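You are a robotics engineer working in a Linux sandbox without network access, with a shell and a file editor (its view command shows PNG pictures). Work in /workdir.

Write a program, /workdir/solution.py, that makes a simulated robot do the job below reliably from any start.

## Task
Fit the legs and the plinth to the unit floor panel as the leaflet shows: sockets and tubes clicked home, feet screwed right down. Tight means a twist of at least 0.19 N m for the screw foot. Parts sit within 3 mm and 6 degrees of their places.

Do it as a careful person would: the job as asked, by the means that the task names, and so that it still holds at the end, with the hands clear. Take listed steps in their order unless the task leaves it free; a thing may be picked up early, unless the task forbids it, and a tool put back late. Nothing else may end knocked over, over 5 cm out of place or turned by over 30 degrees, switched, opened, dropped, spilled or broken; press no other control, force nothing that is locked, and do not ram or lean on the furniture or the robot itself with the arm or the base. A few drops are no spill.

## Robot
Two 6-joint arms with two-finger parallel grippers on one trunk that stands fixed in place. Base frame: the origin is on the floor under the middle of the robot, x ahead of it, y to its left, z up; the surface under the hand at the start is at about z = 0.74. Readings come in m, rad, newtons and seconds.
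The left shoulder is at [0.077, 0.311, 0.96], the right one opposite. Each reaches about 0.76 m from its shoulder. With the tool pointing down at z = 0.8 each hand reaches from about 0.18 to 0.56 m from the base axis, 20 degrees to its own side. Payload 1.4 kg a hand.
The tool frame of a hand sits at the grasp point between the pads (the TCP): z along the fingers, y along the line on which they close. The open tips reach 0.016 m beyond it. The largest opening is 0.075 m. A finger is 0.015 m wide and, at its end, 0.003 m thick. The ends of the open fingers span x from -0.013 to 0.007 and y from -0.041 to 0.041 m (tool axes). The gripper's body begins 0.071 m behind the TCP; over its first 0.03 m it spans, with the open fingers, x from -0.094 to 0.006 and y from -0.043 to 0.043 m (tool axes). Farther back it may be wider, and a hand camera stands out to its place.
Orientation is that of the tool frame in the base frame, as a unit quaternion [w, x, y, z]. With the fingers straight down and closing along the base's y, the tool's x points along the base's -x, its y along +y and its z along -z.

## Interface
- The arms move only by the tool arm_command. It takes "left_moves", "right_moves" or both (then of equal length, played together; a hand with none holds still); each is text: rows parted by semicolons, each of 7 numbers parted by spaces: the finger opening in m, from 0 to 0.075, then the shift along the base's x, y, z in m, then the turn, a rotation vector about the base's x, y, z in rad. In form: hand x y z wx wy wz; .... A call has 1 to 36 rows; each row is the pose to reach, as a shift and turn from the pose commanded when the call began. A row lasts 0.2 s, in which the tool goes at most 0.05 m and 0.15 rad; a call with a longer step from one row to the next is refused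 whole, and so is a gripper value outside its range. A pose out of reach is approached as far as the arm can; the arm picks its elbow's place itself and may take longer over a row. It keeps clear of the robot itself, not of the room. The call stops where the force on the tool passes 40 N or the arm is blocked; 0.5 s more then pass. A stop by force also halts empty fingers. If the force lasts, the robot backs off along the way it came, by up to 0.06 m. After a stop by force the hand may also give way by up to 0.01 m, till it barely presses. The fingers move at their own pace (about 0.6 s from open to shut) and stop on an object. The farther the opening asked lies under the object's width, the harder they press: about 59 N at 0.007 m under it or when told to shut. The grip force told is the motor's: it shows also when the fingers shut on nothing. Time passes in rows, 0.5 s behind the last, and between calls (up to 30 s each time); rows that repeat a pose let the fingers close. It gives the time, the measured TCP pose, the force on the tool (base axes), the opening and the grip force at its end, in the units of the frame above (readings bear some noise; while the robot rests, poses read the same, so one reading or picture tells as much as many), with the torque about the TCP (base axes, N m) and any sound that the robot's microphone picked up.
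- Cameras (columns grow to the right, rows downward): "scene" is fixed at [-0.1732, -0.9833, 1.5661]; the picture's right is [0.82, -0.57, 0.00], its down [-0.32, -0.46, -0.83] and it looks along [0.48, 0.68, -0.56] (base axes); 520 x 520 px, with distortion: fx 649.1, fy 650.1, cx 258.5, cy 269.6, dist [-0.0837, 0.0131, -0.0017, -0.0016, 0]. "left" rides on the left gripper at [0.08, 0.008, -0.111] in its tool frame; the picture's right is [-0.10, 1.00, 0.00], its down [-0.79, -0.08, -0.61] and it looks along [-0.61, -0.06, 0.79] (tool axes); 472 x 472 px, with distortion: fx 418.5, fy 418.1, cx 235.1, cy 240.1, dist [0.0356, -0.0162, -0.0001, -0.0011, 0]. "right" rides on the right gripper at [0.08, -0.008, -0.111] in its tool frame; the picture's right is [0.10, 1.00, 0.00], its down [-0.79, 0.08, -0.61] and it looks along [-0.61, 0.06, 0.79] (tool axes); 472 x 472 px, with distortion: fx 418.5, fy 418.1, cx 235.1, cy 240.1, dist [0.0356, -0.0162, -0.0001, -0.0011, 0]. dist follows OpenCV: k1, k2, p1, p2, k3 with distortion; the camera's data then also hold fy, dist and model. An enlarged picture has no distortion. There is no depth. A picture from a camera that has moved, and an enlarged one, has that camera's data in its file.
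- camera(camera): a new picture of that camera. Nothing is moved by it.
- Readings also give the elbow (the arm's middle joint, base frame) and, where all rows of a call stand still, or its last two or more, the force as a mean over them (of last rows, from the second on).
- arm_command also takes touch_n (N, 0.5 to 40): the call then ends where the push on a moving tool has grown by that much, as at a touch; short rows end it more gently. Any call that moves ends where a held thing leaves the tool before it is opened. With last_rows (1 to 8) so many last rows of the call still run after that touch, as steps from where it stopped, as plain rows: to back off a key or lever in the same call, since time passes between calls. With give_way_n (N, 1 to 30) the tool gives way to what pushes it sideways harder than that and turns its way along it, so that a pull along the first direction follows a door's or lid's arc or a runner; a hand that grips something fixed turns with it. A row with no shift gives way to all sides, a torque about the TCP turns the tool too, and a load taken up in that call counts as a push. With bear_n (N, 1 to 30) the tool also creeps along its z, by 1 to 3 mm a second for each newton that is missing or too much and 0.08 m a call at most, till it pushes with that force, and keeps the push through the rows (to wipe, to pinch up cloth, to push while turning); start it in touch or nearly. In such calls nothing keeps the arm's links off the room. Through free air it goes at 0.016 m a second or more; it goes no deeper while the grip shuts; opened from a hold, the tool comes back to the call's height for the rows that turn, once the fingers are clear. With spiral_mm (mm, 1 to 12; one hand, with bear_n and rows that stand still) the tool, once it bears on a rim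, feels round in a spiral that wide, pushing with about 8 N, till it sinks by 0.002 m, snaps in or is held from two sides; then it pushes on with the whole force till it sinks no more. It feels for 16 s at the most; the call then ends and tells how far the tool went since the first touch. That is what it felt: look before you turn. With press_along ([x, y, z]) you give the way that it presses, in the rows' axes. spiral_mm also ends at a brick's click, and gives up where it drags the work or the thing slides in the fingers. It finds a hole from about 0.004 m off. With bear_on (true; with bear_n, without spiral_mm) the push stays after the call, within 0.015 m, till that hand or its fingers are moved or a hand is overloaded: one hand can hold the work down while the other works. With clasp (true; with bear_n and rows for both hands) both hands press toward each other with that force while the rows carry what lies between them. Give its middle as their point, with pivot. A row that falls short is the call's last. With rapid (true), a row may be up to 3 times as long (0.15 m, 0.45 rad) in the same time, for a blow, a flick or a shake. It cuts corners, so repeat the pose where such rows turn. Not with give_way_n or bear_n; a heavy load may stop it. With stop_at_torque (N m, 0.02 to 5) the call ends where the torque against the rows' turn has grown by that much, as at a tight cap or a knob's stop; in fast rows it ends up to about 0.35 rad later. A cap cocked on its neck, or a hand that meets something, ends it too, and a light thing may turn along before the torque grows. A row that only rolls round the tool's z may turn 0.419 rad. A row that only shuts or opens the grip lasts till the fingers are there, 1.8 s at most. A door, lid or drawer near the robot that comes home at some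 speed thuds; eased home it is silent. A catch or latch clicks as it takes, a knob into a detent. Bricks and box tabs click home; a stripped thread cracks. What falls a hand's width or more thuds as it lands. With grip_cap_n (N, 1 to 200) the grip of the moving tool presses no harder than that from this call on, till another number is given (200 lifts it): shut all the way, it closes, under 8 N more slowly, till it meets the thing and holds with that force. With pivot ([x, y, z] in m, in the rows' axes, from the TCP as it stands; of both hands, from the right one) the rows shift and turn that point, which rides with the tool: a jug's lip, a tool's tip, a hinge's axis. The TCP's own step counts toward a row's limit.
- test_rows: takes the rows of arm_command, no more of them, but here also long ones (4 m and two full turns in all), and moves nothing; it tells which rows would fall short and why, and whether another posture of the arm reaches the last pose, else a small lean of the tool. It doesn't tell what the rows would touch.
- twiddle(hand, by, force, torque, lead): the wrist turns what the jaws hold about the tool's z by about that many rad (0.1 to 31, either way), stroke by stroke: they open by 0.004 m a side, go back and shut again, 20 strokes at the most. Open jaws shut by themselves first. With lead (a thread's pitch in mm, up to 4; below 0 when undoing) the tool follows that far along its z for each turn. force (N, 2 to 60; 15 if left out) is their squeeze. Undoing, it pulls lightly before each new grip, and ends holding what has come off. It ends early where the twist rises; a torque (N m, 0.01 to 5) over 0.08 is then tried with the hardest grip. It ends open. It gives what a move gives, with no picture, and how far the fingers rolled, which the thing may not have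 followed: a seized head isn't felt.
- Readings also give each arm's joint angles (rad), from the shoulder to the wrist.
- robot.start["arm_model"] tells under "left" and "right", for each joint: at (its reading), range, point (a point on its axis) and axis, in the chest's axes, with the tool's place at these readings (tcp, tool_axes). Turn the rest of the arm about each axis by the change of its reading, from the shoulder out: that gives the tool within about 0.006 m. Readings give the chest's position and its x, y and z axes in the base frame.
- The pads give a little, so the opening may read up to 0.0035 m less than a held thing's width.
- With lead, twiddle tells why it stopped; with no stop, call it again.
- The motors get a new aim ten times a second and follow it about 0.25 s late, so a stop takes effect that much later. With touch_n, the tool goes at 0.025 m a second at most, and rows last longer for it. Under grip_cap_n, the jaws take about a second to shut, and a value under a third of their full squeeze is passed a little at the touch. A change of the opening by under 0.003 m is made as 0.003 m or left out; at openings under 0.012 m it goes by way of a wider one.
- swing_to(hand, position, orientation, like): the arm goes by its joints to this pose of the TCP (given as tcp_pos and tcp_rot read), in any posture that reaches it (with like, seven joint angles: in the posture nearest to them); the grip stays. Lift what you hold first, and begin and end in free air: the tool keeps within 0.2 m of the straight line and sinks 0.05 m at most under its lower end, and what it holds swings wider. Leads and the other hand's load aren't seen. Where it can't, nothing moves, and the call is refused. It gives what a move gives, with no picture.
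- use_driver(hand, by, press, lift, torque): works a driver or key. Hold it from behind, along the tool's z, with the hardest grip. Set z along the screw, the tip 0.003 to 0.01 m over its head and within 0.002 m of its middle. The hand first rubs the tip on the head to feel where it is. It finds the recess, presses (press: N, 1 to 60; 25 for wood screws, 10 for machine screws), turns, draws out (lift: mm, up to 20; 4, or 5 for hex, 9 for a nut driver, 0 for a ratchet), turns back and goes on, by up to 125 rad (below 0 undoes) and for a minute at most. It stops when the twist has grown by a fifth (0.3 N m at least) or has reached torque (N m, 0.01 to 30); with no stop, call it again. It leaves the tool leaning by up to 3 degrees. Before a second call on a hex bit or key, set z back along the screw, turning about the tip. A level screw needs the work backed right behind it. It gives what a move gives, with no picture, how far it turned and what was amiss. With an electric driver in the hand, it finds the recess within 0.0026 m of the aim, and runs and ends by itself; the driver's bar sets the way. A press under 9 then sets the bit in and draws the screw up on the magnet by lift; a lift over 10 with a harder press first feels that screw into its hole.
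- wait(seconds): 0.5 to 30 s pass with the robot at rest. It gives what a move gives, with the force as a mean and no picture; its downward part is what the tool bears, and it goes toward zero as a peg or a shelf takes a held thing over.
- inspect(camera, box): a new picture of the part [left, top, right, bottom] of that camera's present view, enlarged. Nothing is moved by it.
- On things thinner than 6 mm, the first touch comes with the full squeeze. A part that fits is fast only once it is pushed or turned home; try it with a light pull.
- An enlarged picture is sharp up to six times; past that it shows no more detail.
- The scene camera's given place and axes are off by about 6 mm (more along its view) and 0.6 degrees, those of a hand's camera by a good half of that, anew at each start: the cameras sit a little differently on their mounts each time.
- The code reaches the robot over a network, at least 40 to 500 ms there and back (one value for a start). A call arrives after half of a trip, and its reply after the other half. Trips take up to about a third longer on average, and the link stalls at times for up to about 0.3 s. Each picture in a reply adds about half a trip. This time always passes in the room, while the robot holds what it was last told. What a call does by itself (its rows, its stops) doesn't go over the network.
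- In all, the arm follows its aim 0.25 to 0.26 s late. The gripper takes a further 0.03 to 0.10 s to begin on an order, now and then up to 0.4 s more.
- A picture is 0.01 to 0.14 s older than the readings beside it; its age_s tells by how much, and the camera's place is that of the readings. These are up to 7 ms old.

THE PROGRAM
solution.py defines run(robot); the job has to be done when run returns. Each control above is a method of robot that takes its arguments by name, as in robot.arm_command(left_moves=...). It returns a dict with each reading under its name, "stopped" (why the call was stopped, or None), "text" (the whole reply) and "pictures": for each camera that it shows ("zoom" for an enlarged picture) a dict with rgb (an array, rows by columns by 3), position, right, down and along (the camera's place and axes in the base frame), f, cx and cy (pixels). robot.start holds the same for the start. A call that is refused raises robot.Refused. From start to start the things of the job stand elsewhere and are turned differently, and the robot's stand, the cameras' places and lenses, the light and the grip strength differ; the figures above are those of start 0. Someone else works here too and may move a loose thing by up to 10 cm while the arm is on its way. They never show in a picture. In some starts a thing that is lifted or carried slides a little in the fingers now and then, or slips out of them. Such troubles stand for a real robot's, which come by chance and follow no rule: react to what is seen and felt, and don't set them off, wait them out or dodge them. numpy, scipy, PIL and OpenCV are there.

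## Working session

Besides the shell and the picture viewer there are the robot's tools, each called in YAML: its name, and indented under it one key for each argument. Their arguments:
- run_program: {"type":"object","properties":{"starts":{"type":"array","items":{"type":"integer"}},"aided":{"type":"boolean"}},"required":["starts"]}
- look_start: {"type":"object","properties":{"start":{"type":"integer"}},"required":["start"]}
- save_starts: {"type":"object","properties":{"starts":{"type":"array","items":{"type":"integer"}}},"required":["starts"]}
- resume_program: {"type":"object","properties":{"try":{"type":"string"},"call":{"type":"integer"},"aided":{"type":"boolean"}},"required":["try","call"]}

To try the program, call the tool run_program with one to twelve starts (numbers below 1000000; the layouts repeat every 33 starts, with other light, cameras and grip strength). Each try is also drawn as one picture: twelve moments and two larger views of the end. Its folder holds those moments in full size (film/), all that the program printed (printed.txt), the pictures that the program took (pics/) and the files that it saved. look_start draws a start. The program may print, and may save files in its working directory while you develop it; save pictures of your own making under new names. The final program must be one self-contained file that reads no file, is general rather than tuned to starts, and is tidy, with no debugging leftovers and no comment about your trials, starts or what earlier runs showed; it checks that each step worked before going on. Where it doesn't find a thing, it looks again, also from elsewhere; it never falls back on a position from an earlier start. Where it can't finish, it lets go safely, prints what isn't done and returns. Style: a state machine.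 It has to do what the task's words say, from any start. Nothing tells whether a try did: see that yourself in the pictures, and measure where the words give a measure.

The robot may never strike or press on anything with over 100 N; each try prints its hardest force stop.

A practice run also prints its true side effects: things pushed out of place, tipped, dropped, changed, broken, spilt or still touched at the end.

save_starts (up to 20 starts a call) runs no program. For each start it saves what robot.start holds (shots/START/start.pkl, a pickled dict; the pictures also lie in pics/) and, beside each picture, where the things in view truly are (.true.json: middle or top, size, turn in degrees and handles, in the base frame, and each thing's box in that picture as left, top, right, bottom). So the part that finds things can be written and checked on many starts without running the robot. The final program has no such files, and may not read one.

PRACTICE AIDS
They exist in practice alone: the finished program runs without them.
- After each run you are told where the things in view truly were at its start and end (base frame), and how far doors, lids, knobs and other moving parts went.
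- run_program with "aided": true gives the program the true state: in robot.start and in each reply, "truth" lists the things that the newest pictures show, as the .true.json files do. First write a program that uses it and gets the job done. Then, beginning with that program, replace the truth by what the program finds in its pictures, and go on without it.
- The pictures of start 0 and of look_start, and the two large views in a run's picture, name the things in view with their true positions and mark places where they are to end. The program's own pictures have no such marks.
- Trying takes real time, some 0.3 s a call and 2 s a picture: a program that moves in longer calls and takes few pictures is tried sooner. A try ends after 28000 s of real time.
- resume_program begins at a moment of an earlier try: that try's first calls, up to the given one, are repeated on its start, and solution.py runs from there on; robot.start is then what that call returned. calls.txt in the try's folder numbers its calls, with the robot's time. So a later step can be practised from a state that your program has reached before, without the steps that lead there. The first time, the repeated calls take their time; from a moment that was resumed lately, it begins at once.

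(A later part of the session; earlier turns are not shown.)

run_program:
  starts: [400,401,402,403,404,405,406,407,408,409,410,411]
  aided: false

```text
start 400: the program ran to its end; ended at 2111 s after 904 calls; force stops 0; side effects: none; picture: runs/066_start400/film.png
truly, at the start (base frame, m): unit floor panel middle [0.505, 0.037, 0.749], turned -90.0 degrees; plinth clip middle [0.34, 0.175, 0.748], turned 177.0 degrees; plinth clip middle [0.388, -0.404, 0.748], turned -138.0 degrees; short navy plinth middle [0.664, 0.025, 0.805], turned -90.0 degrees; leg socket middle [0.65, 0.392, 0.758], turned -177.0 degrees; leg tube middle [0.398, 0.244, 0.79], turned -79.0 degrees; screw foot middle [0.779, 0.306, 0.76], turned 58.0 degrees; leg socket middle [0.481, -0.171, 0.768], turned -90.0 degrees; leg tube middle [0.402, -0.206, 0.756], turned 102.0 degrees; screw foot middle [0.688, -0.198, 0.76], turned -15.0 degrees; leg socket middle [0.484, 0.263, 0.768], turned -87.0 degrees; leg tube middle [0.353, 0.339, 0.79], turned -94.0 degrees; leg socket middle [0.481, -0.259, 0.768], turned -90.0 degrees; leg tube middle [0.344, -0.317, 0.756], turned -142.0 degrees; screw foot middle [0.502, -0.359, 0.76], turned 116.0 degrees; leg parts holder middle [0.525, 0.309, 0.751], turned -87.0 degrees
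truly, at the end (base frame, m): unit floor panel middle [0.502, 0.04, 0.749], turned -91.0 degrees; plinth clip middle [0.564, 0.143, 0.79], turned -92.0 degrees; plinth clip middle [0.559, -0.067, 0.79], turned -95.0 degrees; short navy plinth middle [0.597, 0.037, 0.818], turned -92.0 degrees; leg socket middle [0.425, -0.064, 0.764], turned 127.0 degrees; leg tube middle [0.547, -0.066, 0.813], turned -115.0 degrees; screw foot middle [0.425, -0.064, 0.867], turned 11.0 degrees; leg socket middle [0.547, -0.066, 0.764], turned -86.0 degrees; leg tube middle [0.425, -0.064, 0.813], turned -67.0 degrees; screw foot middle [0.429, 0.146, 0.867], turned 29.0 degrees; leg socket middle [0.551, 0.144, 0.764], turned -93.0 degrees; leg tube middle [0.551, 0.144, 0.813], turned 120.0 degrees; screw foot middle [0.551, 0.144, 0.867], turned -162.0 degrees; leg socket middle [0.429, 0.146, 0.764], turned -41.0 degrees; leg tube middle [0.429, 0.146, 0.813], turned -142.0 degrees; screw foot middle [0.547, -0.066, 0.867], turned 156.0 degrees
take: the clip is not where it was
legs and plinth are fitted

start 401: the program ran to its end; ended at 1927 s after 874 calls; force stops 0; side effects: none; picture: runs/066_start401/film.png
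truly, at the start (base frame, m): unit floor panel middle [0.403, -0.154, 0.749], turned -90.0 degrees; plinth clip middle [0.248, 0.172, 0.748], turned -165.0 degrees; plinth clip middle [0.343, -0.542, 0.748], turned 44.0 degrees; short navy plinth middle [0.584, -0.165, 0.805], turned -86.0 degrees; leg socket middle [0.411, 0.224, 0.758], turned -121.0 degrees; leg tube middle [0.27, 0.068, 0.756], turned -68.0 degrees; screw foot middle [0.581, 0.039, 0.76], turned -72.0 degrees; leg socket middle [0.374, -0.365, 0.768], turned -90.0 degrees; leg tube middle [0.241, -0.264, 0.756], turned -98.0 degrees; screw foot middle [0.57, -0.506, 0.76], turned -25.0 degrees; leg socket middle [0.384, 0.06, 0.768], turned -90.0 degrees; leg tube middle [0.311, 0.137, 0.756], turned -86.0 degrees; screw foot middle [0.472, 0.061, 0.766], turned -90.0 degrees; leg socket middle [0.373, -0.453, 0.768], turned -90.0 degrees; leg tube middle [0.252, -0.425, 0.79], turned -104.0 degrees; screw foot middle [0.583, -0.401, 0.76], turned -103.0 degrees
truly, at the end (base frame, m): unit floor panel middle [0.4, -0.158, 0.749], turned -93.0 degrees; plinth clip middle [0.453, -0.265, 0.79], turned -90.0 degrees; plinth clip middle [0.463, -0.055, 0.79], turned -91.0 degrees; short navy plinth middle [0.494, -0.161, 0.818], turned -93.0 degrees; leg socket middle [0.33, -0.05, 0.764], turned -168.0 degrees; leg tube middle [0.32, -0.259, 0.813], turned 114.0 degrees; screw foot middle [0.32, -0.259, 0.867], turned -49.0 degrees; leg socket middle [0.452, -0.055, 0.764], turned -48.0 degrees; leg tube middle [0.33, -0.05, 0.813], turned -148.0 degrees; screw foot middle [0.442, -0.265, 0.867], turned -4.0 degrees; leg socket middle [0.32, -0.259, 0.764], turned -134.0 degrees; leg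 tube middle [0.442, -0.265, 0.813], turned 102.0 degrees; screw foot middle [0.33, -0.05, 0.867], turned -113.0 degrees; leg socket middle [0.442, -0.265, 0.764], turned -59.0 degrees; leg tube middle [0.452, -0.055, 0.813], turned 12.0 degrees; screw foot middle [0.452, -0.055, 0.867], turned -62.0 degrees
take: something is in the left hand's way
legs and plinth are fitted

start 402: the program ran to its end; ended at 1617 s after 776 calls; force stops 0; side effects: none; picture: runs/066_start402/film.png
truly, at the start (base frame, m): unit floor panel middle [0.456, 0.017, 0.749], turned -90.0 degrees; plinth clip middle [0.281, 0.194, 0.748], turned 163.0 degrees; short navy plinth middle [0.663, 0.012, 0.805], turned -97.0 degrees; leg socket middle [0.424, 0.307, 0.768], turned -89.0 degrees; leg tube middle [0.331, 0.233, 0.756], turned 89.0 degrees; screw foot middle [0.295, 0.408, 0.76], turned 85.0 degrees; leg socket middle [0.422, -0.199, 0.768], turned -88.0 degrees; leg tube middle [0.306, -0.144, 0.79], turned -96.0 degrees; screw foot middle [0.651, -0.219, 0.76], turned -12.0 degrees; leg socket middle [0.425, 0.219, 0.768], turned -89.0 degrees; leg tube middle [0.404, 0.424, 0.756], turned 153.0 degrees; screw foot middle [0.663, 0.298, 0.76], turned -39.0 degrees; leg socket middle [0.425, -0.287, 0.768], turned -88.0 degrees; leg tube middle [0.318, -0.274, 0.756], turned 115.0 degrees; screw foot middle [0.468, -0.372, 0.76], turned 5.0 degrees; leg parts holder middle [0.468, -0.241, 0.751], turned -88.0 degrees
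truly, at the end (base frame, m): unit floor panel middle [0.45, 0.01, 0.749], turned -94.0 degrees; plinth clip middle [0.515, 0.111, 0.79], turned -93.0 degrees; plinth clip middle [0.504, -0.098, 0.79], turned -93.0 degrees; short navy plinth middle [0.545, 0.005, 0.818], turned -93.0 degrees; leg socket middle [0.504, 0.112, 0.764], turned -118.0 degrees; leg tube middle [0.369, -0.09, 0.813], turned -70.0 degrees; screw foot middle [0.504, 0.112, 0.867], turned 21.0 degrees; leg socket middle [0.369, -0.09, 0.764], turned -77.0 degrees; leg tube middle [0.504, 0.112, 0.813], turned -63.0 degrees; screw foot middle [0.382, 0.119, 0.867], turned 29.0 degrees; leg socket middle [0.382, 0.119, 0.764], turned -112.0 degrees; screw foot middle [0.369, -0.09, 0.867], turned -93.0 degrees; leg socket middle [0.491, -0.098, 0.764], turned -67.0 degrees; leg tube middle [0.491, -0.098, 0.813], turned -154.0 degrees; screw foot middle [0.491, -0.098, 0.867], turned 47.0 degrees; leg parts holder middle [0.468, 0.264, 0.751], turned -89.0 degrees
legs and plinth are fitted

start 403: the program ran to its end; ended at 2920 s after 1521 calls; force stops 0; side effects: none; picture: runs/066_start403/film.png
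truly, at the start (base frame, m): unit floor panel middle [0.445, 0.0, 0.749], turned -90.0 degrees; plinth clip middle [0.351, 0.474, 0.748], turned 56.0 degrees; plinth clip middle [0.445, -0.442, 0.748], turned 84.0 degrees; short navy plinth middle [0.641, -0.008, 0.805], turned -95.0 degrees; leg socket middle [0.374, 0.348, 0.759], turned 160.0 degrees; leg tube middle [0.269, 0.145, 0.756], turned 69.0 degrees; screw foot middle [0.511, 0.403, 0.76], turned 33.0 degrees; leg socket middle [0.436, -0.203, 0.768], turned -92.0 degrees; leg tube middle [0.276, -0.186, 0.756], turned -89.0 degrees; screw foot middle [0.624, -0.225, 0.76], turned 21.0 degrees; leg socket middle [0.375, 0.206, 0.768], turned -89.0 degrees; leg tube middle [0.289, 0.328, 0.756], turned 87.0 degrees; screw foot middle [0.646, 0.251, 0.76], turned 104.0 degrees; leg socket middle [0.433, -0.291, 0.768], turned -92.0 degrees; leg tube middle [0.328, -0.287, 0.756], turned -94.0 degrees; screw foot middle [0.358, -0.48, 0.76], turned -18.0 degrees
truly, at the end (base frame, m): unit floor panel middle [0.461, 0.012, 0.749], turned -96.0 degrees; plinth clip middle [0.527, 0.104, 0.79], turned -133.0 degrees; plinth clip middle [0.508, -0.092, 0.79], turned -68.0 degrees; short navy plinth middle [0.672, 0.001, 0.783], turned -87.0 degrees; leg socket middle [0.376, -0.085, 0.764], turned 19.0 degrees; leg tube middle [0.396, 0.124, 0.813], turned -112.0 degrees; screw foot middle [0.518, 0.112, 0.867], turned -10.0 degrees; leg tube middle [0.376, -0.085, 0.813], turned 179.0 degrees; screw foot middle [0.396, 0.124, 0.867], turned 80.0 degrees; leg socket middle [0.518, 0.112, 0.764], turned -102.0 degrees; leg tube middle [0.518, 0.112, 0.813], turned 146.0 degrees; screw foot middle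 [0.376, -0.085, 0.867], turned 62.0 degrees; leg socket middle [0.497, -0.097, 0.764], turned -74.0 degrees; leg tube middle [0.497, -0.097, 0.813], turned -167.0 degrees; screw foot middle [0.497, -0.097, 0.867], turned 42.0 degrees; leg parts holder middle [0.419, 0.253, 0.751], turned -90.0 degrees
take: the tube is not where it was
take: the tube is not where it was
check_plinth: the plinth is not at its seat
hang_plinth: the plinth's pins did not go in
hang_plinth: a part slipped out of the left hand
choose: no plinth is in sight
choose: no plinth is in sight
choose: no plinth is in sight
choose: no plinth is in sight
choose: no plinth is in sight
choose: no plinth is in sight
not done: plinth 1

start 404: the program ran to its end; ended at 1088 s after 539 calls; force stops 0; side effects: none; picture: runs/066_start404/film.png
truly, at the start (base frame, m): unit floor panel middle [0.505, -0.099, 0.749], turned -89.0 degrees; plinth clip middle [0.694, 0.246, 0.748], turned -26.0 degrees; plinth clip middle [0.379, -0.533, 0.748], turned 26.0 degrees; short navy plinth middle [0.663, -0.1, 0.805], turned -90.0 degrees; leg socket middle [0.493, 0.217, 0.768], turned -89.0 degrees; leg tube middle [0.335, 0.124, 0.756], turned -33.0 degrees; screw foot middle [0.737, 0.106, 0.76], turned -58.0 degrees; leg socket middle [0.5, -0.32, 0.768], turned -94.0 degrees; leg tube middle [0.344, -0.186, 0.756], turned -98.0 degrees; screw foot middle [0.504, -0.548, 0.76], turned 28.0 degrees; leg socket middle [0.495, 0.129, 0.768], turned -89.0 degrees; leg tube middle [0.38, 0.225, 0.756], turned 139.0 degrees; screw foot middle [0.582, 0.353, 0.76], turned -72.0 degrees; leg socket middle [0.483, -0.473, 0.759], turned 95.0 degrees; leg tube middle [0.393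, -0.445, 0.756], turned 1.0 degrees; screw foot middle [0.35, -0.368, 0.76], turned -3.0 degrees
truly, at the end (base frame, m): unit floor panel middle [0.505, -0.099, 0.749], turned -89.0 degrees; plinth clip middle [0.694, 0.246, 0.748], turned -26.0 degrees; plinth clip middle [0.379, -0.533, 0.748], turned 26.0 degrees; short navy plinth middle [0.663, -0.1, 0.805], turned -90.0 degrees; leg socket middle [0.428, 0.005, 0.764], turned -118.0 degrees; leg tube middle [0.335, 0.124, 0.756], turned -33.0 degrees; screw foot middle [0.737, 0.106, 0.76], turned -58.0 degrees; leg socket middle [0.554, -0.203, 0.764], turned -83.0 degrees; leg tube middle [0.329, -0.185, 0.756], turned 173.0 degrees; screw foot middle [0.504, -0.548, 0.76], turned 28.0 degrees; leg socket middle [0.55, 0.007, 0.764], turned -103.0 degrees; leg tube middle [0.38, 0.225, 0.756], turned 139.0 degrees; screw foot middle [0.582, 0.353, 0.76], turned -72.0 degrees; leg socket middle [0.34, -0.114, 0.763], turned 95.0 degrees; leg tube middle [0.393, -0.445, 0.756], turned 1.0 degrees; screw foot middle [0.35, -0.368, 0.76], turned -3.0 degrees
insert: a part slipped out of the right hand
take: the socket was missed
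take: the socket is not where it was
take: the socket is not where it was
take: the socket is not where it was
take: the socket is not where it was
take: the socket is not where it was
take: the socket is not where it was
take: the socket is not where it was
not done: socket 4, tube 1, tube 2, tube 3, tube 4, clip 1, clip 2, foot 1, foot 2, foot 3, foot 4, plinth 1

start 405: the program ran to its end; ended at 2809 s after 1400 calls; force stops 0; side effects: none; picture: runs/066_start405/film.png
truly, at the start (base frame, m): unit floor panel middle [0.458, -0.145, 0.749], turned -89.0 degrees; plinth clip middle [0.304, 0.252, 0.748], turned -4.0 degrees; plinth clip middle [0.543, -0.571, 0.748], turned 62.0 degrees; short navy plinth middle [0.635, -0.132, 0.805], turned -99.0 degrees; leg socket middle [0.422, 0.163, 0.768], turned -94.0 degrees; leg tube middle [0.279, -0.028, 0.756], turned 109.0 degrees; screw foot middle [0.396, 0.289, 0.76], turned 140.0 degrees; leg socket middle [0.384, -0.357, 0.76], turned 72.0 degrees; leg tube middle [0.321, -0.447, 0.756], turned -41.0 degrees; screw foot middle [0.634, -0.491, 0.76], turned 19.0 degrees; leg socket middle [0.416, 0.075, 0.768], turned -94.0 degrees; leg tube middle [0.308, 0.118, 0.79], turned -113.0 degrees; screw foot middle [0.523, 0.254, 0.76], turned -104.0 degrees; leg socket middle [0.446, -0.451, 0.768], turned -84.0 degrees; leg tube middle [0.288, -0.576, 0.756], turned 22.0 degrees; screw foot middle [0.631, -0.385, 0.76], turned -121.0 degrees
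truly, at the end (base frame, m): unit floor panel middle [0.431, -0.138, 0.749], turned -83.0 degrees; plinth clip middle [0.477, -0.026, 0.79], turned -82.0 degrees; plinth clip middle [0.501, -0.241, 0.79], turned -110.0 degrees; short navy plinth middle [0.555, -0.174, 0.781], turned -61.0 degrees; leg socket middle [0.344, -0.043, 0.764], turned -113.0 degrees; leg tube middle [0.344, -0.043, 0.813], turned 148.0 degrees; screw foot middle [0.344, -0.043, 0.867], turned 110.0 degrees; leg socket middle [0.49, -0.236, 0.764], turned 75.0 degrees; leg tube middle [0.369, -0.251, 0.813], turned 159.0 degrees; screw foot middle [0.49, -0.236, 0.867], turned 52.0 degrees; leg socket middle [0.369, -0.251, 0.764], turned -127.0 degrees; leg tube middle [0.465, -0.028, 0.813], turned -138.0 degrees; screw foot middle [0.369, -0.251, 0.867], turned -114.0 degrees; leg socket middle [0.465, -0.028, 0.764], turned -30.0 degrees; leg tube middle [0.49, -0.236, 0.813], turned -167.0 degrees; leg parts holder middle [0.485, -0.403, 0.751], turned -84.0 degrees
take: the tube is not where it was
take: something is in the right hand's way
hang_plinth: the plinth's pins did not go in
hang_plinth: the plinth has shifted in the fingers
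hang_plinth: the plinth has shifted in the fingers
choose: no plinth is in sight
choose: no plinth is in sight
choose: no plinth is in sight
choose: no plinth is in sight
choose: no plinth is in sight
take_plinth: the plinth cannot be brought to its seat
not done: plinth 1

start 406: the program ran to its end; ended at 2352 s after 991 calls; force stops 0; side effects: none; picture: runs/066_start406/film.png
truly, at the start (base frame, m): unit floor panel middle [0.414, -0.04, 0.749], turned -92.0 degrees; plinth clip middle [0.348, 0.363, 0.748], turned 85.0 degrees; short navy plinth middle [0.654, -0.02, 0.805], turned -106.0 degrees; leg socket middle [0.463, 0.319, 0.759], turned 52.0 degrees; leg tube middle [0.307, 0.171, 0.756], turned 2.0 degrees; screw foot middle [0.689, 0.218, 0.76], turned -139.0 degrees; leg socket middle [0.405, -0.303, 0.768], turned -82.0 degrees; leg tube middle [0.276, -0.241, 0.756], turned -167.0 degrees; screw foot middle [0.567, -0.478, 0.76], turned 93.0 degrees; leg socket middle [0.431, 0.171, 0.768], turned -90.0 degrees; leg tube middle [0.342, 0.267, 0.756], turned -116.0 degrees; screw foot middle [0.519, 0.171, 0.766], turned -90.0 degrees; leg socket middle [0.417, -0.391, 0.768], turned -82.0 degrees; leg tube middle [0.265, -0.351, 0.756], turned 130.0 degrees; screw foot middle [0.673, -0.228, 0.76], turned -155.0 degrees; leg parts holder middle [0.475, 0.215, 0.751], turned -90.0 degrees
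truly, at the end (base frame, m): unit floor panel middle [0.412, -0.039, 0.749], turned -95.0 degrees; plinth clip middle [0.482, 0.059, 0.79], turned -97.0 degrees; plinth clip middle [0.461, -0.149, 0.791], turned -97.0 degrees; short navy plinth middle [0.507, -0.049, 0.818], turned -96.0 degrees; leg socket middle [0.327, -0.136, 0.764], turned -90.0 degrees; leg tube middle [0.347, 0.073, 0.813], turned -16.0 degrees; screw foot middle [0.327, -0.136, 0.867], turned -140.0 degrees; leg socket middle [0.449, -0.148, 0.764], turned -64.0 degrees; leg tube middle [0.449, -0.148, 0.813], turned -160.0 degrees; screw foot middle [0.449, -0.148, 0.867], turned 130.0 degrees; leg socket middle [0.469, 0.061, 0.764], turned -102.0 degrees; leg tube middle [0.469, 0.061, 0.813], turned 140.0 degrees; screw foot middle [0.469, 0.061, 0.867], turned -117.0 degrees; leg socket middle [0.347, 0.073, 0.764], turned -15.0 degrees; leg tube middle [0.327, -0.136, 0.813], turned -20.0 degrees; screw foot middle [0.347, 0.073, 0.867], turned -131.0 degrees
take: the tube is not where it was
take: the tube was missed
legs and plinth are fitted

start 407: the program ran to its end; ended at 2426 s after 1034 calls; force stops 0; side effects: none; picture: runs/066_start407/film.png
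truly, at the start (base frame, m): unit floor panel middle [0.407, -0.161, 0.749], turned -91.0 degrees; plinth clip middle [0.331, 0.275, 0.748], turned -173.0 degrees; plinth clip middle [0.261, -0.587, 0.748], turned 156.0 degrees; short navy plinth middle [0.646, -0.17, 0.805], turned -90.0 degrees; leg socket middle [0.457, 0.29, 0.758], turned -60.0 degrees; leg tube middle [0.291, 0.067, 0.79], turned -104.0 degrees; screw foot middle [0.361, 0.151, 0.76], turned -46.0 degrees; leg socket middle [0.431, -0.371, 0.768], turned -90.0 degrees; leg tube middle [0.352, -0.397, 0.79], turned -96.0 degrees; screw foot middle [0.588, -0.357, 0.76], turned 19.0 degrees; leg socket middle [0.431, 0.071, 0.768], turned -90.0 degrees; leg tube middle [0.297, 0.169, 0.756], turned 139.0 degrees; screw foot middle [0.623, 0.068, 0.76], turned 124.0 degrees; leg socket middle [0.351, -0.589, 0.758], turned 156.0 degrees; leg tube middle [0.289, -0.418, 0.756], turned -66.0 degrees; screw foot middle [0.663, -0.513, 0.76], turned -165.0 degrees
truly, at the end (base frame, m): unit floor panel middle [0.408, -0.163, 0.749], turned -92.0 degrees; plinth clip middle [0.465, -0.27, 0.79], turned -94.0 degrees; plinth clip middle [0.471, -0.06, 0.791], turned -94.0 degrees; short navy plinth middle [0.503, -0.167, 0.818], turned -91.0 degrees; leg socket middle [0.329, -0.266, 0.764], turned 167.0 degrees; leg tube middle [0.451, -0.27, 0.813], turned -156.0 degrees; screw foot middle [0.336, -0.056, 0.867], turned -12.0 degrees; leg socket middle [0.458, -0.06, 0.764], turned -51.0 degrees; leg tube middle [0.458, -0.06, 0.813], turned -43.0 degrees; screw foot middle [0.329, -0.266, 0.867], turned -179.0 degrees; leg socket middle [0.336, -0.056, 0.764], turned -112.0 degrees;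 leg tube middle [0.329, -0.266, 0.813], turned 176.0 degrees; screw foot middle [0.458, -0.06, 0.867], turned 102.0 degrees; leg socket middle [0.451, -0.27, 0.764], turned -161.0 degrees; leg tube middle [0.336, -0.056, 0.813], turned 144.0 degrees; screw foot middle [0.451, -0.27, 0.867], turned -113.0 degrees
take: the socket is not where it was
take: the foot is not where it was
choose: no foot is in sight
take: the foot is not where it was
legs and plinth are fitted

start 408: the program ran to its end; ended at 2310 s after 960 calls; force stops 0; side effects: none; picture: runs/066_start408/film.png
truly, at the start (base frame, m): unit floor panel middle [0.463, -0.045, 0.749], turned -6.0 degrees; plinth clip middle [0.351, 0.398, 0.748], turned 27.0 degrees; short navy plinth middle [0.672, -0.074, 0.805], turned -89.0 degrees; leg socket middle [0.495, 0.256, 0.768], turned -90.0 degrees; leg tube middle [0.366, 0.152, 0.756], turned 124.0 degrees; screw foot middle [0.442, 0.369, 0.76], turned 0.0 degrees; leg socket middle [0.481, -0.271, 0.768], turned -90.0 degrees; leg tube middle [0.388, -0.239, 0.756], turned -125.0 degrees; screw foot middle [0.569, -0.271, 0.766], turned -90.0 degrees; leg socket middle [0.494, 0.168, 0.768], turned -90.0 degrees; leg tube middle [0.383, 0.228, 0.756], turned 134.0 degrees; screw foot middle [0.738, 0.128, 0.76], turned 101.0 degrees; leg socket middle [0.378, -0.428, 0.758], turned -111.0 degrees; leg tube middle [0.386, -0.332, 0.79], turned -79.0 degrees; screw foot middle [0.681, -0.316, 0.76], turned 20.0 degrees; leg parts holder middle [0.525, -0.315, 0.751], turned -90.0 degrees
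truly, at the end (base frame, m): unit floor panel middle [0.464, -0.04, 0.749], turned -9.0 degrees; plinth clip middle [0.577, 0.002, 0.79], turned -10.0 degrees; plinth clip middle [0.369, 0.034, 0.79], turned -11.0 degrees; short navy plinth middle [0.48, 0.053, 0.818], turned -9.0 degrees; leg socket middle [0.348, -0.098, 0.764], turned -140.0 degrees; leg tube middle [0.556, -0.131, 0.813], turned 46.0 degrees; screw foot middle [0.367, 0.022, 0.867], turned -55.0 degrees; leg socket middle [0.575, -0.01, 0.764], turned -65.0 degrees; leg tube middle [0.575, -0.01, 0.813], turned -143.0 degrees; screw foot middle [0.348, -0.098, 0.867], turned -60.0 degrees; leg socket middle [0.556, -0.131, 0.764], turned -126.0 degrees; leg tube middle [0.348, -0.098, 0.813], turned 147.0 degrees; screw foot middle [0.556, -0.131, 0.867], turned 65.0 degrees; leg socket middle [0.367, 0.022, 0.764], turned -51.0 degrees; leg tube middle [0.367, 0.022, 0.813], turned -29.0 degrees; screw foot middle [0.575, -0.01, 0.867], turned 51.0 degrees
insert: the foot did not go home
legs and plinth are fitted

start 409: the program ran to its end; ended at 2193 s after 974 calls; force stops 0; side effects: none; picture: runs/066_start409/film.png
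truly, at the start (base frame, m): unit floor panel middle [0.445, -0.1, 0.749], turned -90.0 degrees; plinth clip middle [0.425, -0.516, 0.748], turned -103.0 degrees; short navy plinth middle [0.648, -0.098, 0.805], turned -80.0 degrees; leg socket middle [0.416, 0.301, 0.758], turned -31.0 degrees; leg tube middle [0.353, 0.098, 0.756], turned -42.0 degrees; screw foot middle [0.581, 0.317, 0.76], turned -93.0 degrees; leg socket middle [0.414, -0.304, 0.768], turned -93.0 degrees; leg tube middle [0.285, -0.349, 0.756], turned 38.0 degrees; screw foot middle [0.597, -0.337, 0.76], turned -162.0 degrees; leg socket middle [0.431, 0.121, 0.768], turned -90.0 degrees; leg tube middle [0.342, 0.198, 0.79], turned -113.0 degrees; screw foot middle [0.621, 0.109, 0.76], turned 14.0 degrees; leg socket middle [0.41, -0.392, 0.768], turned -93.0 degrees; leg tube middle [0.302, -0.508, 0.756], turned -133.0 degrees; screw foot middle [0.512, -0.523, 0.76], turned 3.0 degrees; leg parts holder middle [0.456, -0.35, 0.751], turned -93.0 degrees
truly, at the end (base frame, m): unit floor panel middle [0.432, -0.102, 0.749], turned -96.0 degrees; plinth clip middle [0.48, -0.213, 0.79], turned -95.0 degrees; plinth clip middle [0.502, -0.004, 0.79], turned -94.0 degrees; short navy plinth middle [0.527, -0.112, 0.818], turned -96.0 degrees; leg socket middle [0.49, -0.003, 0.764], turned -75.0 degrees; leg tube middle [0.369, 0.011, 0.813], turned 24.0 degrees; screw foot middle [0.49, -0.003, 0.867], turned -134.0 degrees; leg socket middle [0.467, -0.212, 0.764], turned -89.0 degrees; leg tube middle [0.345, -0.198, 0.813], turned -64.0 degrees; screw foot middle [0.467, -0.212, 0.867], turned -153.0 degrees; leg socket middle [0.369, 0.011, 0.764], turned -122.0 degrees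; leg tube middle [0.49, -0.003, 0.813], turned -134.0 degrees; screw foot middle [0.369, 0.011, 0.867], turned 12.0 degrees; leg socket middle [0.345, -0.198, 0.764], turned -73.0 degrees; leg tube middle [0.467, -0.212, 0.813], turned -177.0 degrees; screw foot middle [0.345, -0.198, 0.867], turned 58.0 degrees
take: the foot was missed
legs and plinth are fitted

start 410: the program ran to its end; ended at 2223 s after 873 calls; force stops 0; side effects: none; picture: runs/066_start410/film.png
truly, at the start (base frame, m): unit floor panel middle [0.445, 0.2, 0.749], turned -90.0 degrees; plinth clip middle [0.336, 0.67, 0.748], turned 50.0 degrees; plinth clip middle [0.397, -0.233, 0.748], turned 161.0 degrees; short navy plinth middle [0.645, 0.139, 0.805], turned -96.0 degrees; leg socket middle [0.435, 0.619, 0.758], turned 36.0 degrees; leg tube middle [0.307, 0.402, 0.79], turned -78.0 degrees; screw foot middle [0.576, 0.587, 0.76], turned -72.0 degrees; leg socket middle [0.398, -0.05, 0.768], turned -87.0 degrees; leg tube middle [0.279, 0.049, 0.756], turned 96.0 degrees; screw foot middle [0.559, -0.214, 0.76], turned 145.0 degrees; leg socket middle [0.502, 0.411, 0.768], turned 14.0 degrees; leg tube middle [0.293, 0.466, 0.79], turned -78.0 degrees; screw foot middle [0.623, 0.462, 0.76], turned 100.0 degrees; leg socket middle [0.402, -0.138, 0.768], turned -87.0 degrees; leg tube middle [0.277, -0.054, 0.756], turned 79.0 degrees; screw foot middle [0.662, -0.088, 0.76], turned -125.0 degrees
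truly, at the end (base frame, m): unit floor panel middle [0.438, 0.2, 0.749], turned -94.0 degrees; plinth clip middle [0.506, 0.3, 0.79], turned -95.0 degrees; plinth clip middle [0.489, 0.091, 0.79], turned -97.0 degrees; short navy plinth middle [0.533, 0.193, 0.818], turned -95.0 degrees; leg socket middle [0.478, 0.092, 0.764], turned -33.0 degrees; leg tube middle [0.478, 0.092, 0.813], turned -128.0 degrees; screw foot middle [0.478, 0.092, 0.867], turned -131.0 degrees; leg socket middle [0.371, 0.31, 0.764], turned -41.0 degrees; leg tube middle [0.371, 0.31, 0.813], turned -165.0 degrees; screw foot middle [0.371, 0.31, 0.867], turned -179.0 degrees; leg socket middle [0.493, 0.301, 0.764], turned -2.0 degrees; leg tube middle [0.493, 0.301, 0.813], turned -149.0 degrees; screw foot middle [0.493, 0.301, 0.867], turned 76.0 degrees; leg socket middle [0.356, 0.101, 0.764], turned -57.0 degrees; leg tube middle [0.356, 0.101, 0.813], turned -112.0 degrees; screw foot middle [0.356, 0.101, 0.867], turned -135.0 degrees
legs and plinth are fitted

start 411: the program ran to its end; ended at 2006 s after 993 calls; force stops 0; side effects: none; picture: runs/066_start411/film.png
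truly, at the start (base frame, m): unit floor panel middle [0.495, -0.1, 0.749], turned -90.0 degrees; plinth clip middle [0.39, 0.401, 0.748], turned 53.0 degrees; plinth clip middle [0.47, -0.524, 0.748], turned 94.0 degrees; short navy plinth middle [0.758, -0.09, 0.8], turned -86.0 degrees; leg socket middle [0.502, 0.291, 0.758], turned 89.0 degrees; leg tube middle [0.352, 0.111, 0.756], turned 38.0 degrees; screw foot middle [0.605, 0.321, 0.76], turned -165.0 degrees; leg socket middle [0.48, -0.321, 0.768], turned -90.0 degrees; leg tube middle [0.323, -0.166, 0.756], turned 83.0 degrees; screw foot middle [0.386, -0.442, 0.76], turned -84.0 degrees; leg tube middle [0.41, 0.251, 0.756], turned 71.0 degrees; screw foot middle [0.675, 0.151, 0.76], turned 148.0 degrees; leg socket middle [0.48, -0.409, 0.768], turned -90.0 degrees; leg tube middle [0.34, -0.333, 0.756], turned 120.0 degrees; screw foot middle [0.681, -0.418, 0.76], turned 61.0 degrees; leg parts holder middle [0.524, -0.365, 0.751], turned -90.0 degrees
truly, at the end (base frame, m): unit floor panel middle [0.492, -0.1, 0.749], turned -91.0 degrees; plinth clip middle [0.553, 0.005, 0.79], turned -89.0 degrees; plinth clip middle [0.551, -0.205, 0.79], turned -89.0 degrees; short navy plinth middle [0.587, -0.099, 0.818], turned -90.0 degrees; leg socket middle [0.542, 0.004, 0.764], turned 57.0 degrees; leg tube middle [0.542, 0.004, 0.813], turned 146.0 degrees; screw foot middle [0.541, 0.004, 0.867], turned 169.0 degrees; leg socket middle [0.537, -0.205, 0.764], turned -81.0 degrees; leg tube middle [0.42, 0.007, 0.813], turned 154.0 degrees; screw foot middle [0.537, -0.205, 0.867], turned -49.0 degrees; leg socket middle [0.415, -0.203, 0.764], turned 17.0 degrees; leg tube middle [0.537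, -0.205, 0.813], turned 121.0 degrees; screw foot middle [0.415, -0.203, 0.867], turned 141.0 degrees; leg socket middle [0.42, 0.007, 0.764], turned -32.0 degrees; leg tube middle [0.415, -0.203, 0.813], turned -164.0 degrees; screw foot middle [0.42, 0.007, 0.867], turned 110.0 degrees
legs and plinth are fitted
```

```bash
cd /workdir; ls runs/066_start403 runs/066_start403/pics | head -20; ls runs/066_start403/pics | wc -l; sed -n 1,5p runs/066_start403/calls.txt | cut -c1-400; cat dev/pics.py; cat runs/066_start403/pics/$(ls runs/066_start403/pics | grep json | sed -n 20p) | head -c 1200
```

```text
runs/066_start403:
calls.txt
film
film.png
pics
printed.txt
solution.py

runs/066_start403/pics:
000_left.json
000_left.png
000_right.json
000_right.png
000_scene.json
000_scene.png
004_zoom.json
004_zoom.png
006_zoom.json
006_zoom.png
008_zoom.json
884
1 2.9 s arm_command
2 5.7 s arm_command
3 5.8 s inspect
4 8.2 s arm_command
5 8.2 s inspect
# pics.py run_start from to [cols] [size]
import sys,glob,json,cv2,numpy as np
d,a,b=sys.argv[1],int(sys.argv[2]),int(sys.argv[3]); cols=int(sys.argv[4]) if len(sys.argv)>4 else 6; S=int(sys.argv[5]) if len(sys.argv)>5 else 220
fs=sorted(glob.glob(f'/workdir/runs/{d}/pics/*_zoom.png'),key=lambda f:int(f.split('/')[-1].split('_')[0]))
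calls=[l.split() for l in open(f'/workdir/runs/{d}/calls.txt') if 'inspect' in l]
ims=[]
for f,c in zip(fs,calls):
    if a<=int(c[0])<=b:
        im=cv2.resize(cv2.imread(f),(S,S),interpolation=cv2.INTER_AREA); p=json.load(open(f[:-3]+'json'))['position']
        cv2.putText(im,f'{c[0]} {p[0]:.2f},{p[1]:.2f},{p[2]:.2f}',(2,12),0,0.42,(0,0,255),1); ims.append(im)
print(len(fs),len(calls),len(ims))
ims+=[np.zeros_like(ims[0])]*(-len(ims)%cols)
cv2.imwrite('/tmp/a.png',np.vstack([np.hstack(ims[i:i+cols]) for i in range(0,len(ims),cols)]))
{"position": [0.5366, 0.311, 1.0126], "right": [0.859, -0.4164, 0.298], "down": [-0.4584, -0.366, 0.8099], "along": [-0.2281, -0.8322, -0.5053], "f": 422.1, "cx": 234.5, "cy": 239.9, "age_s": 0.05}
```

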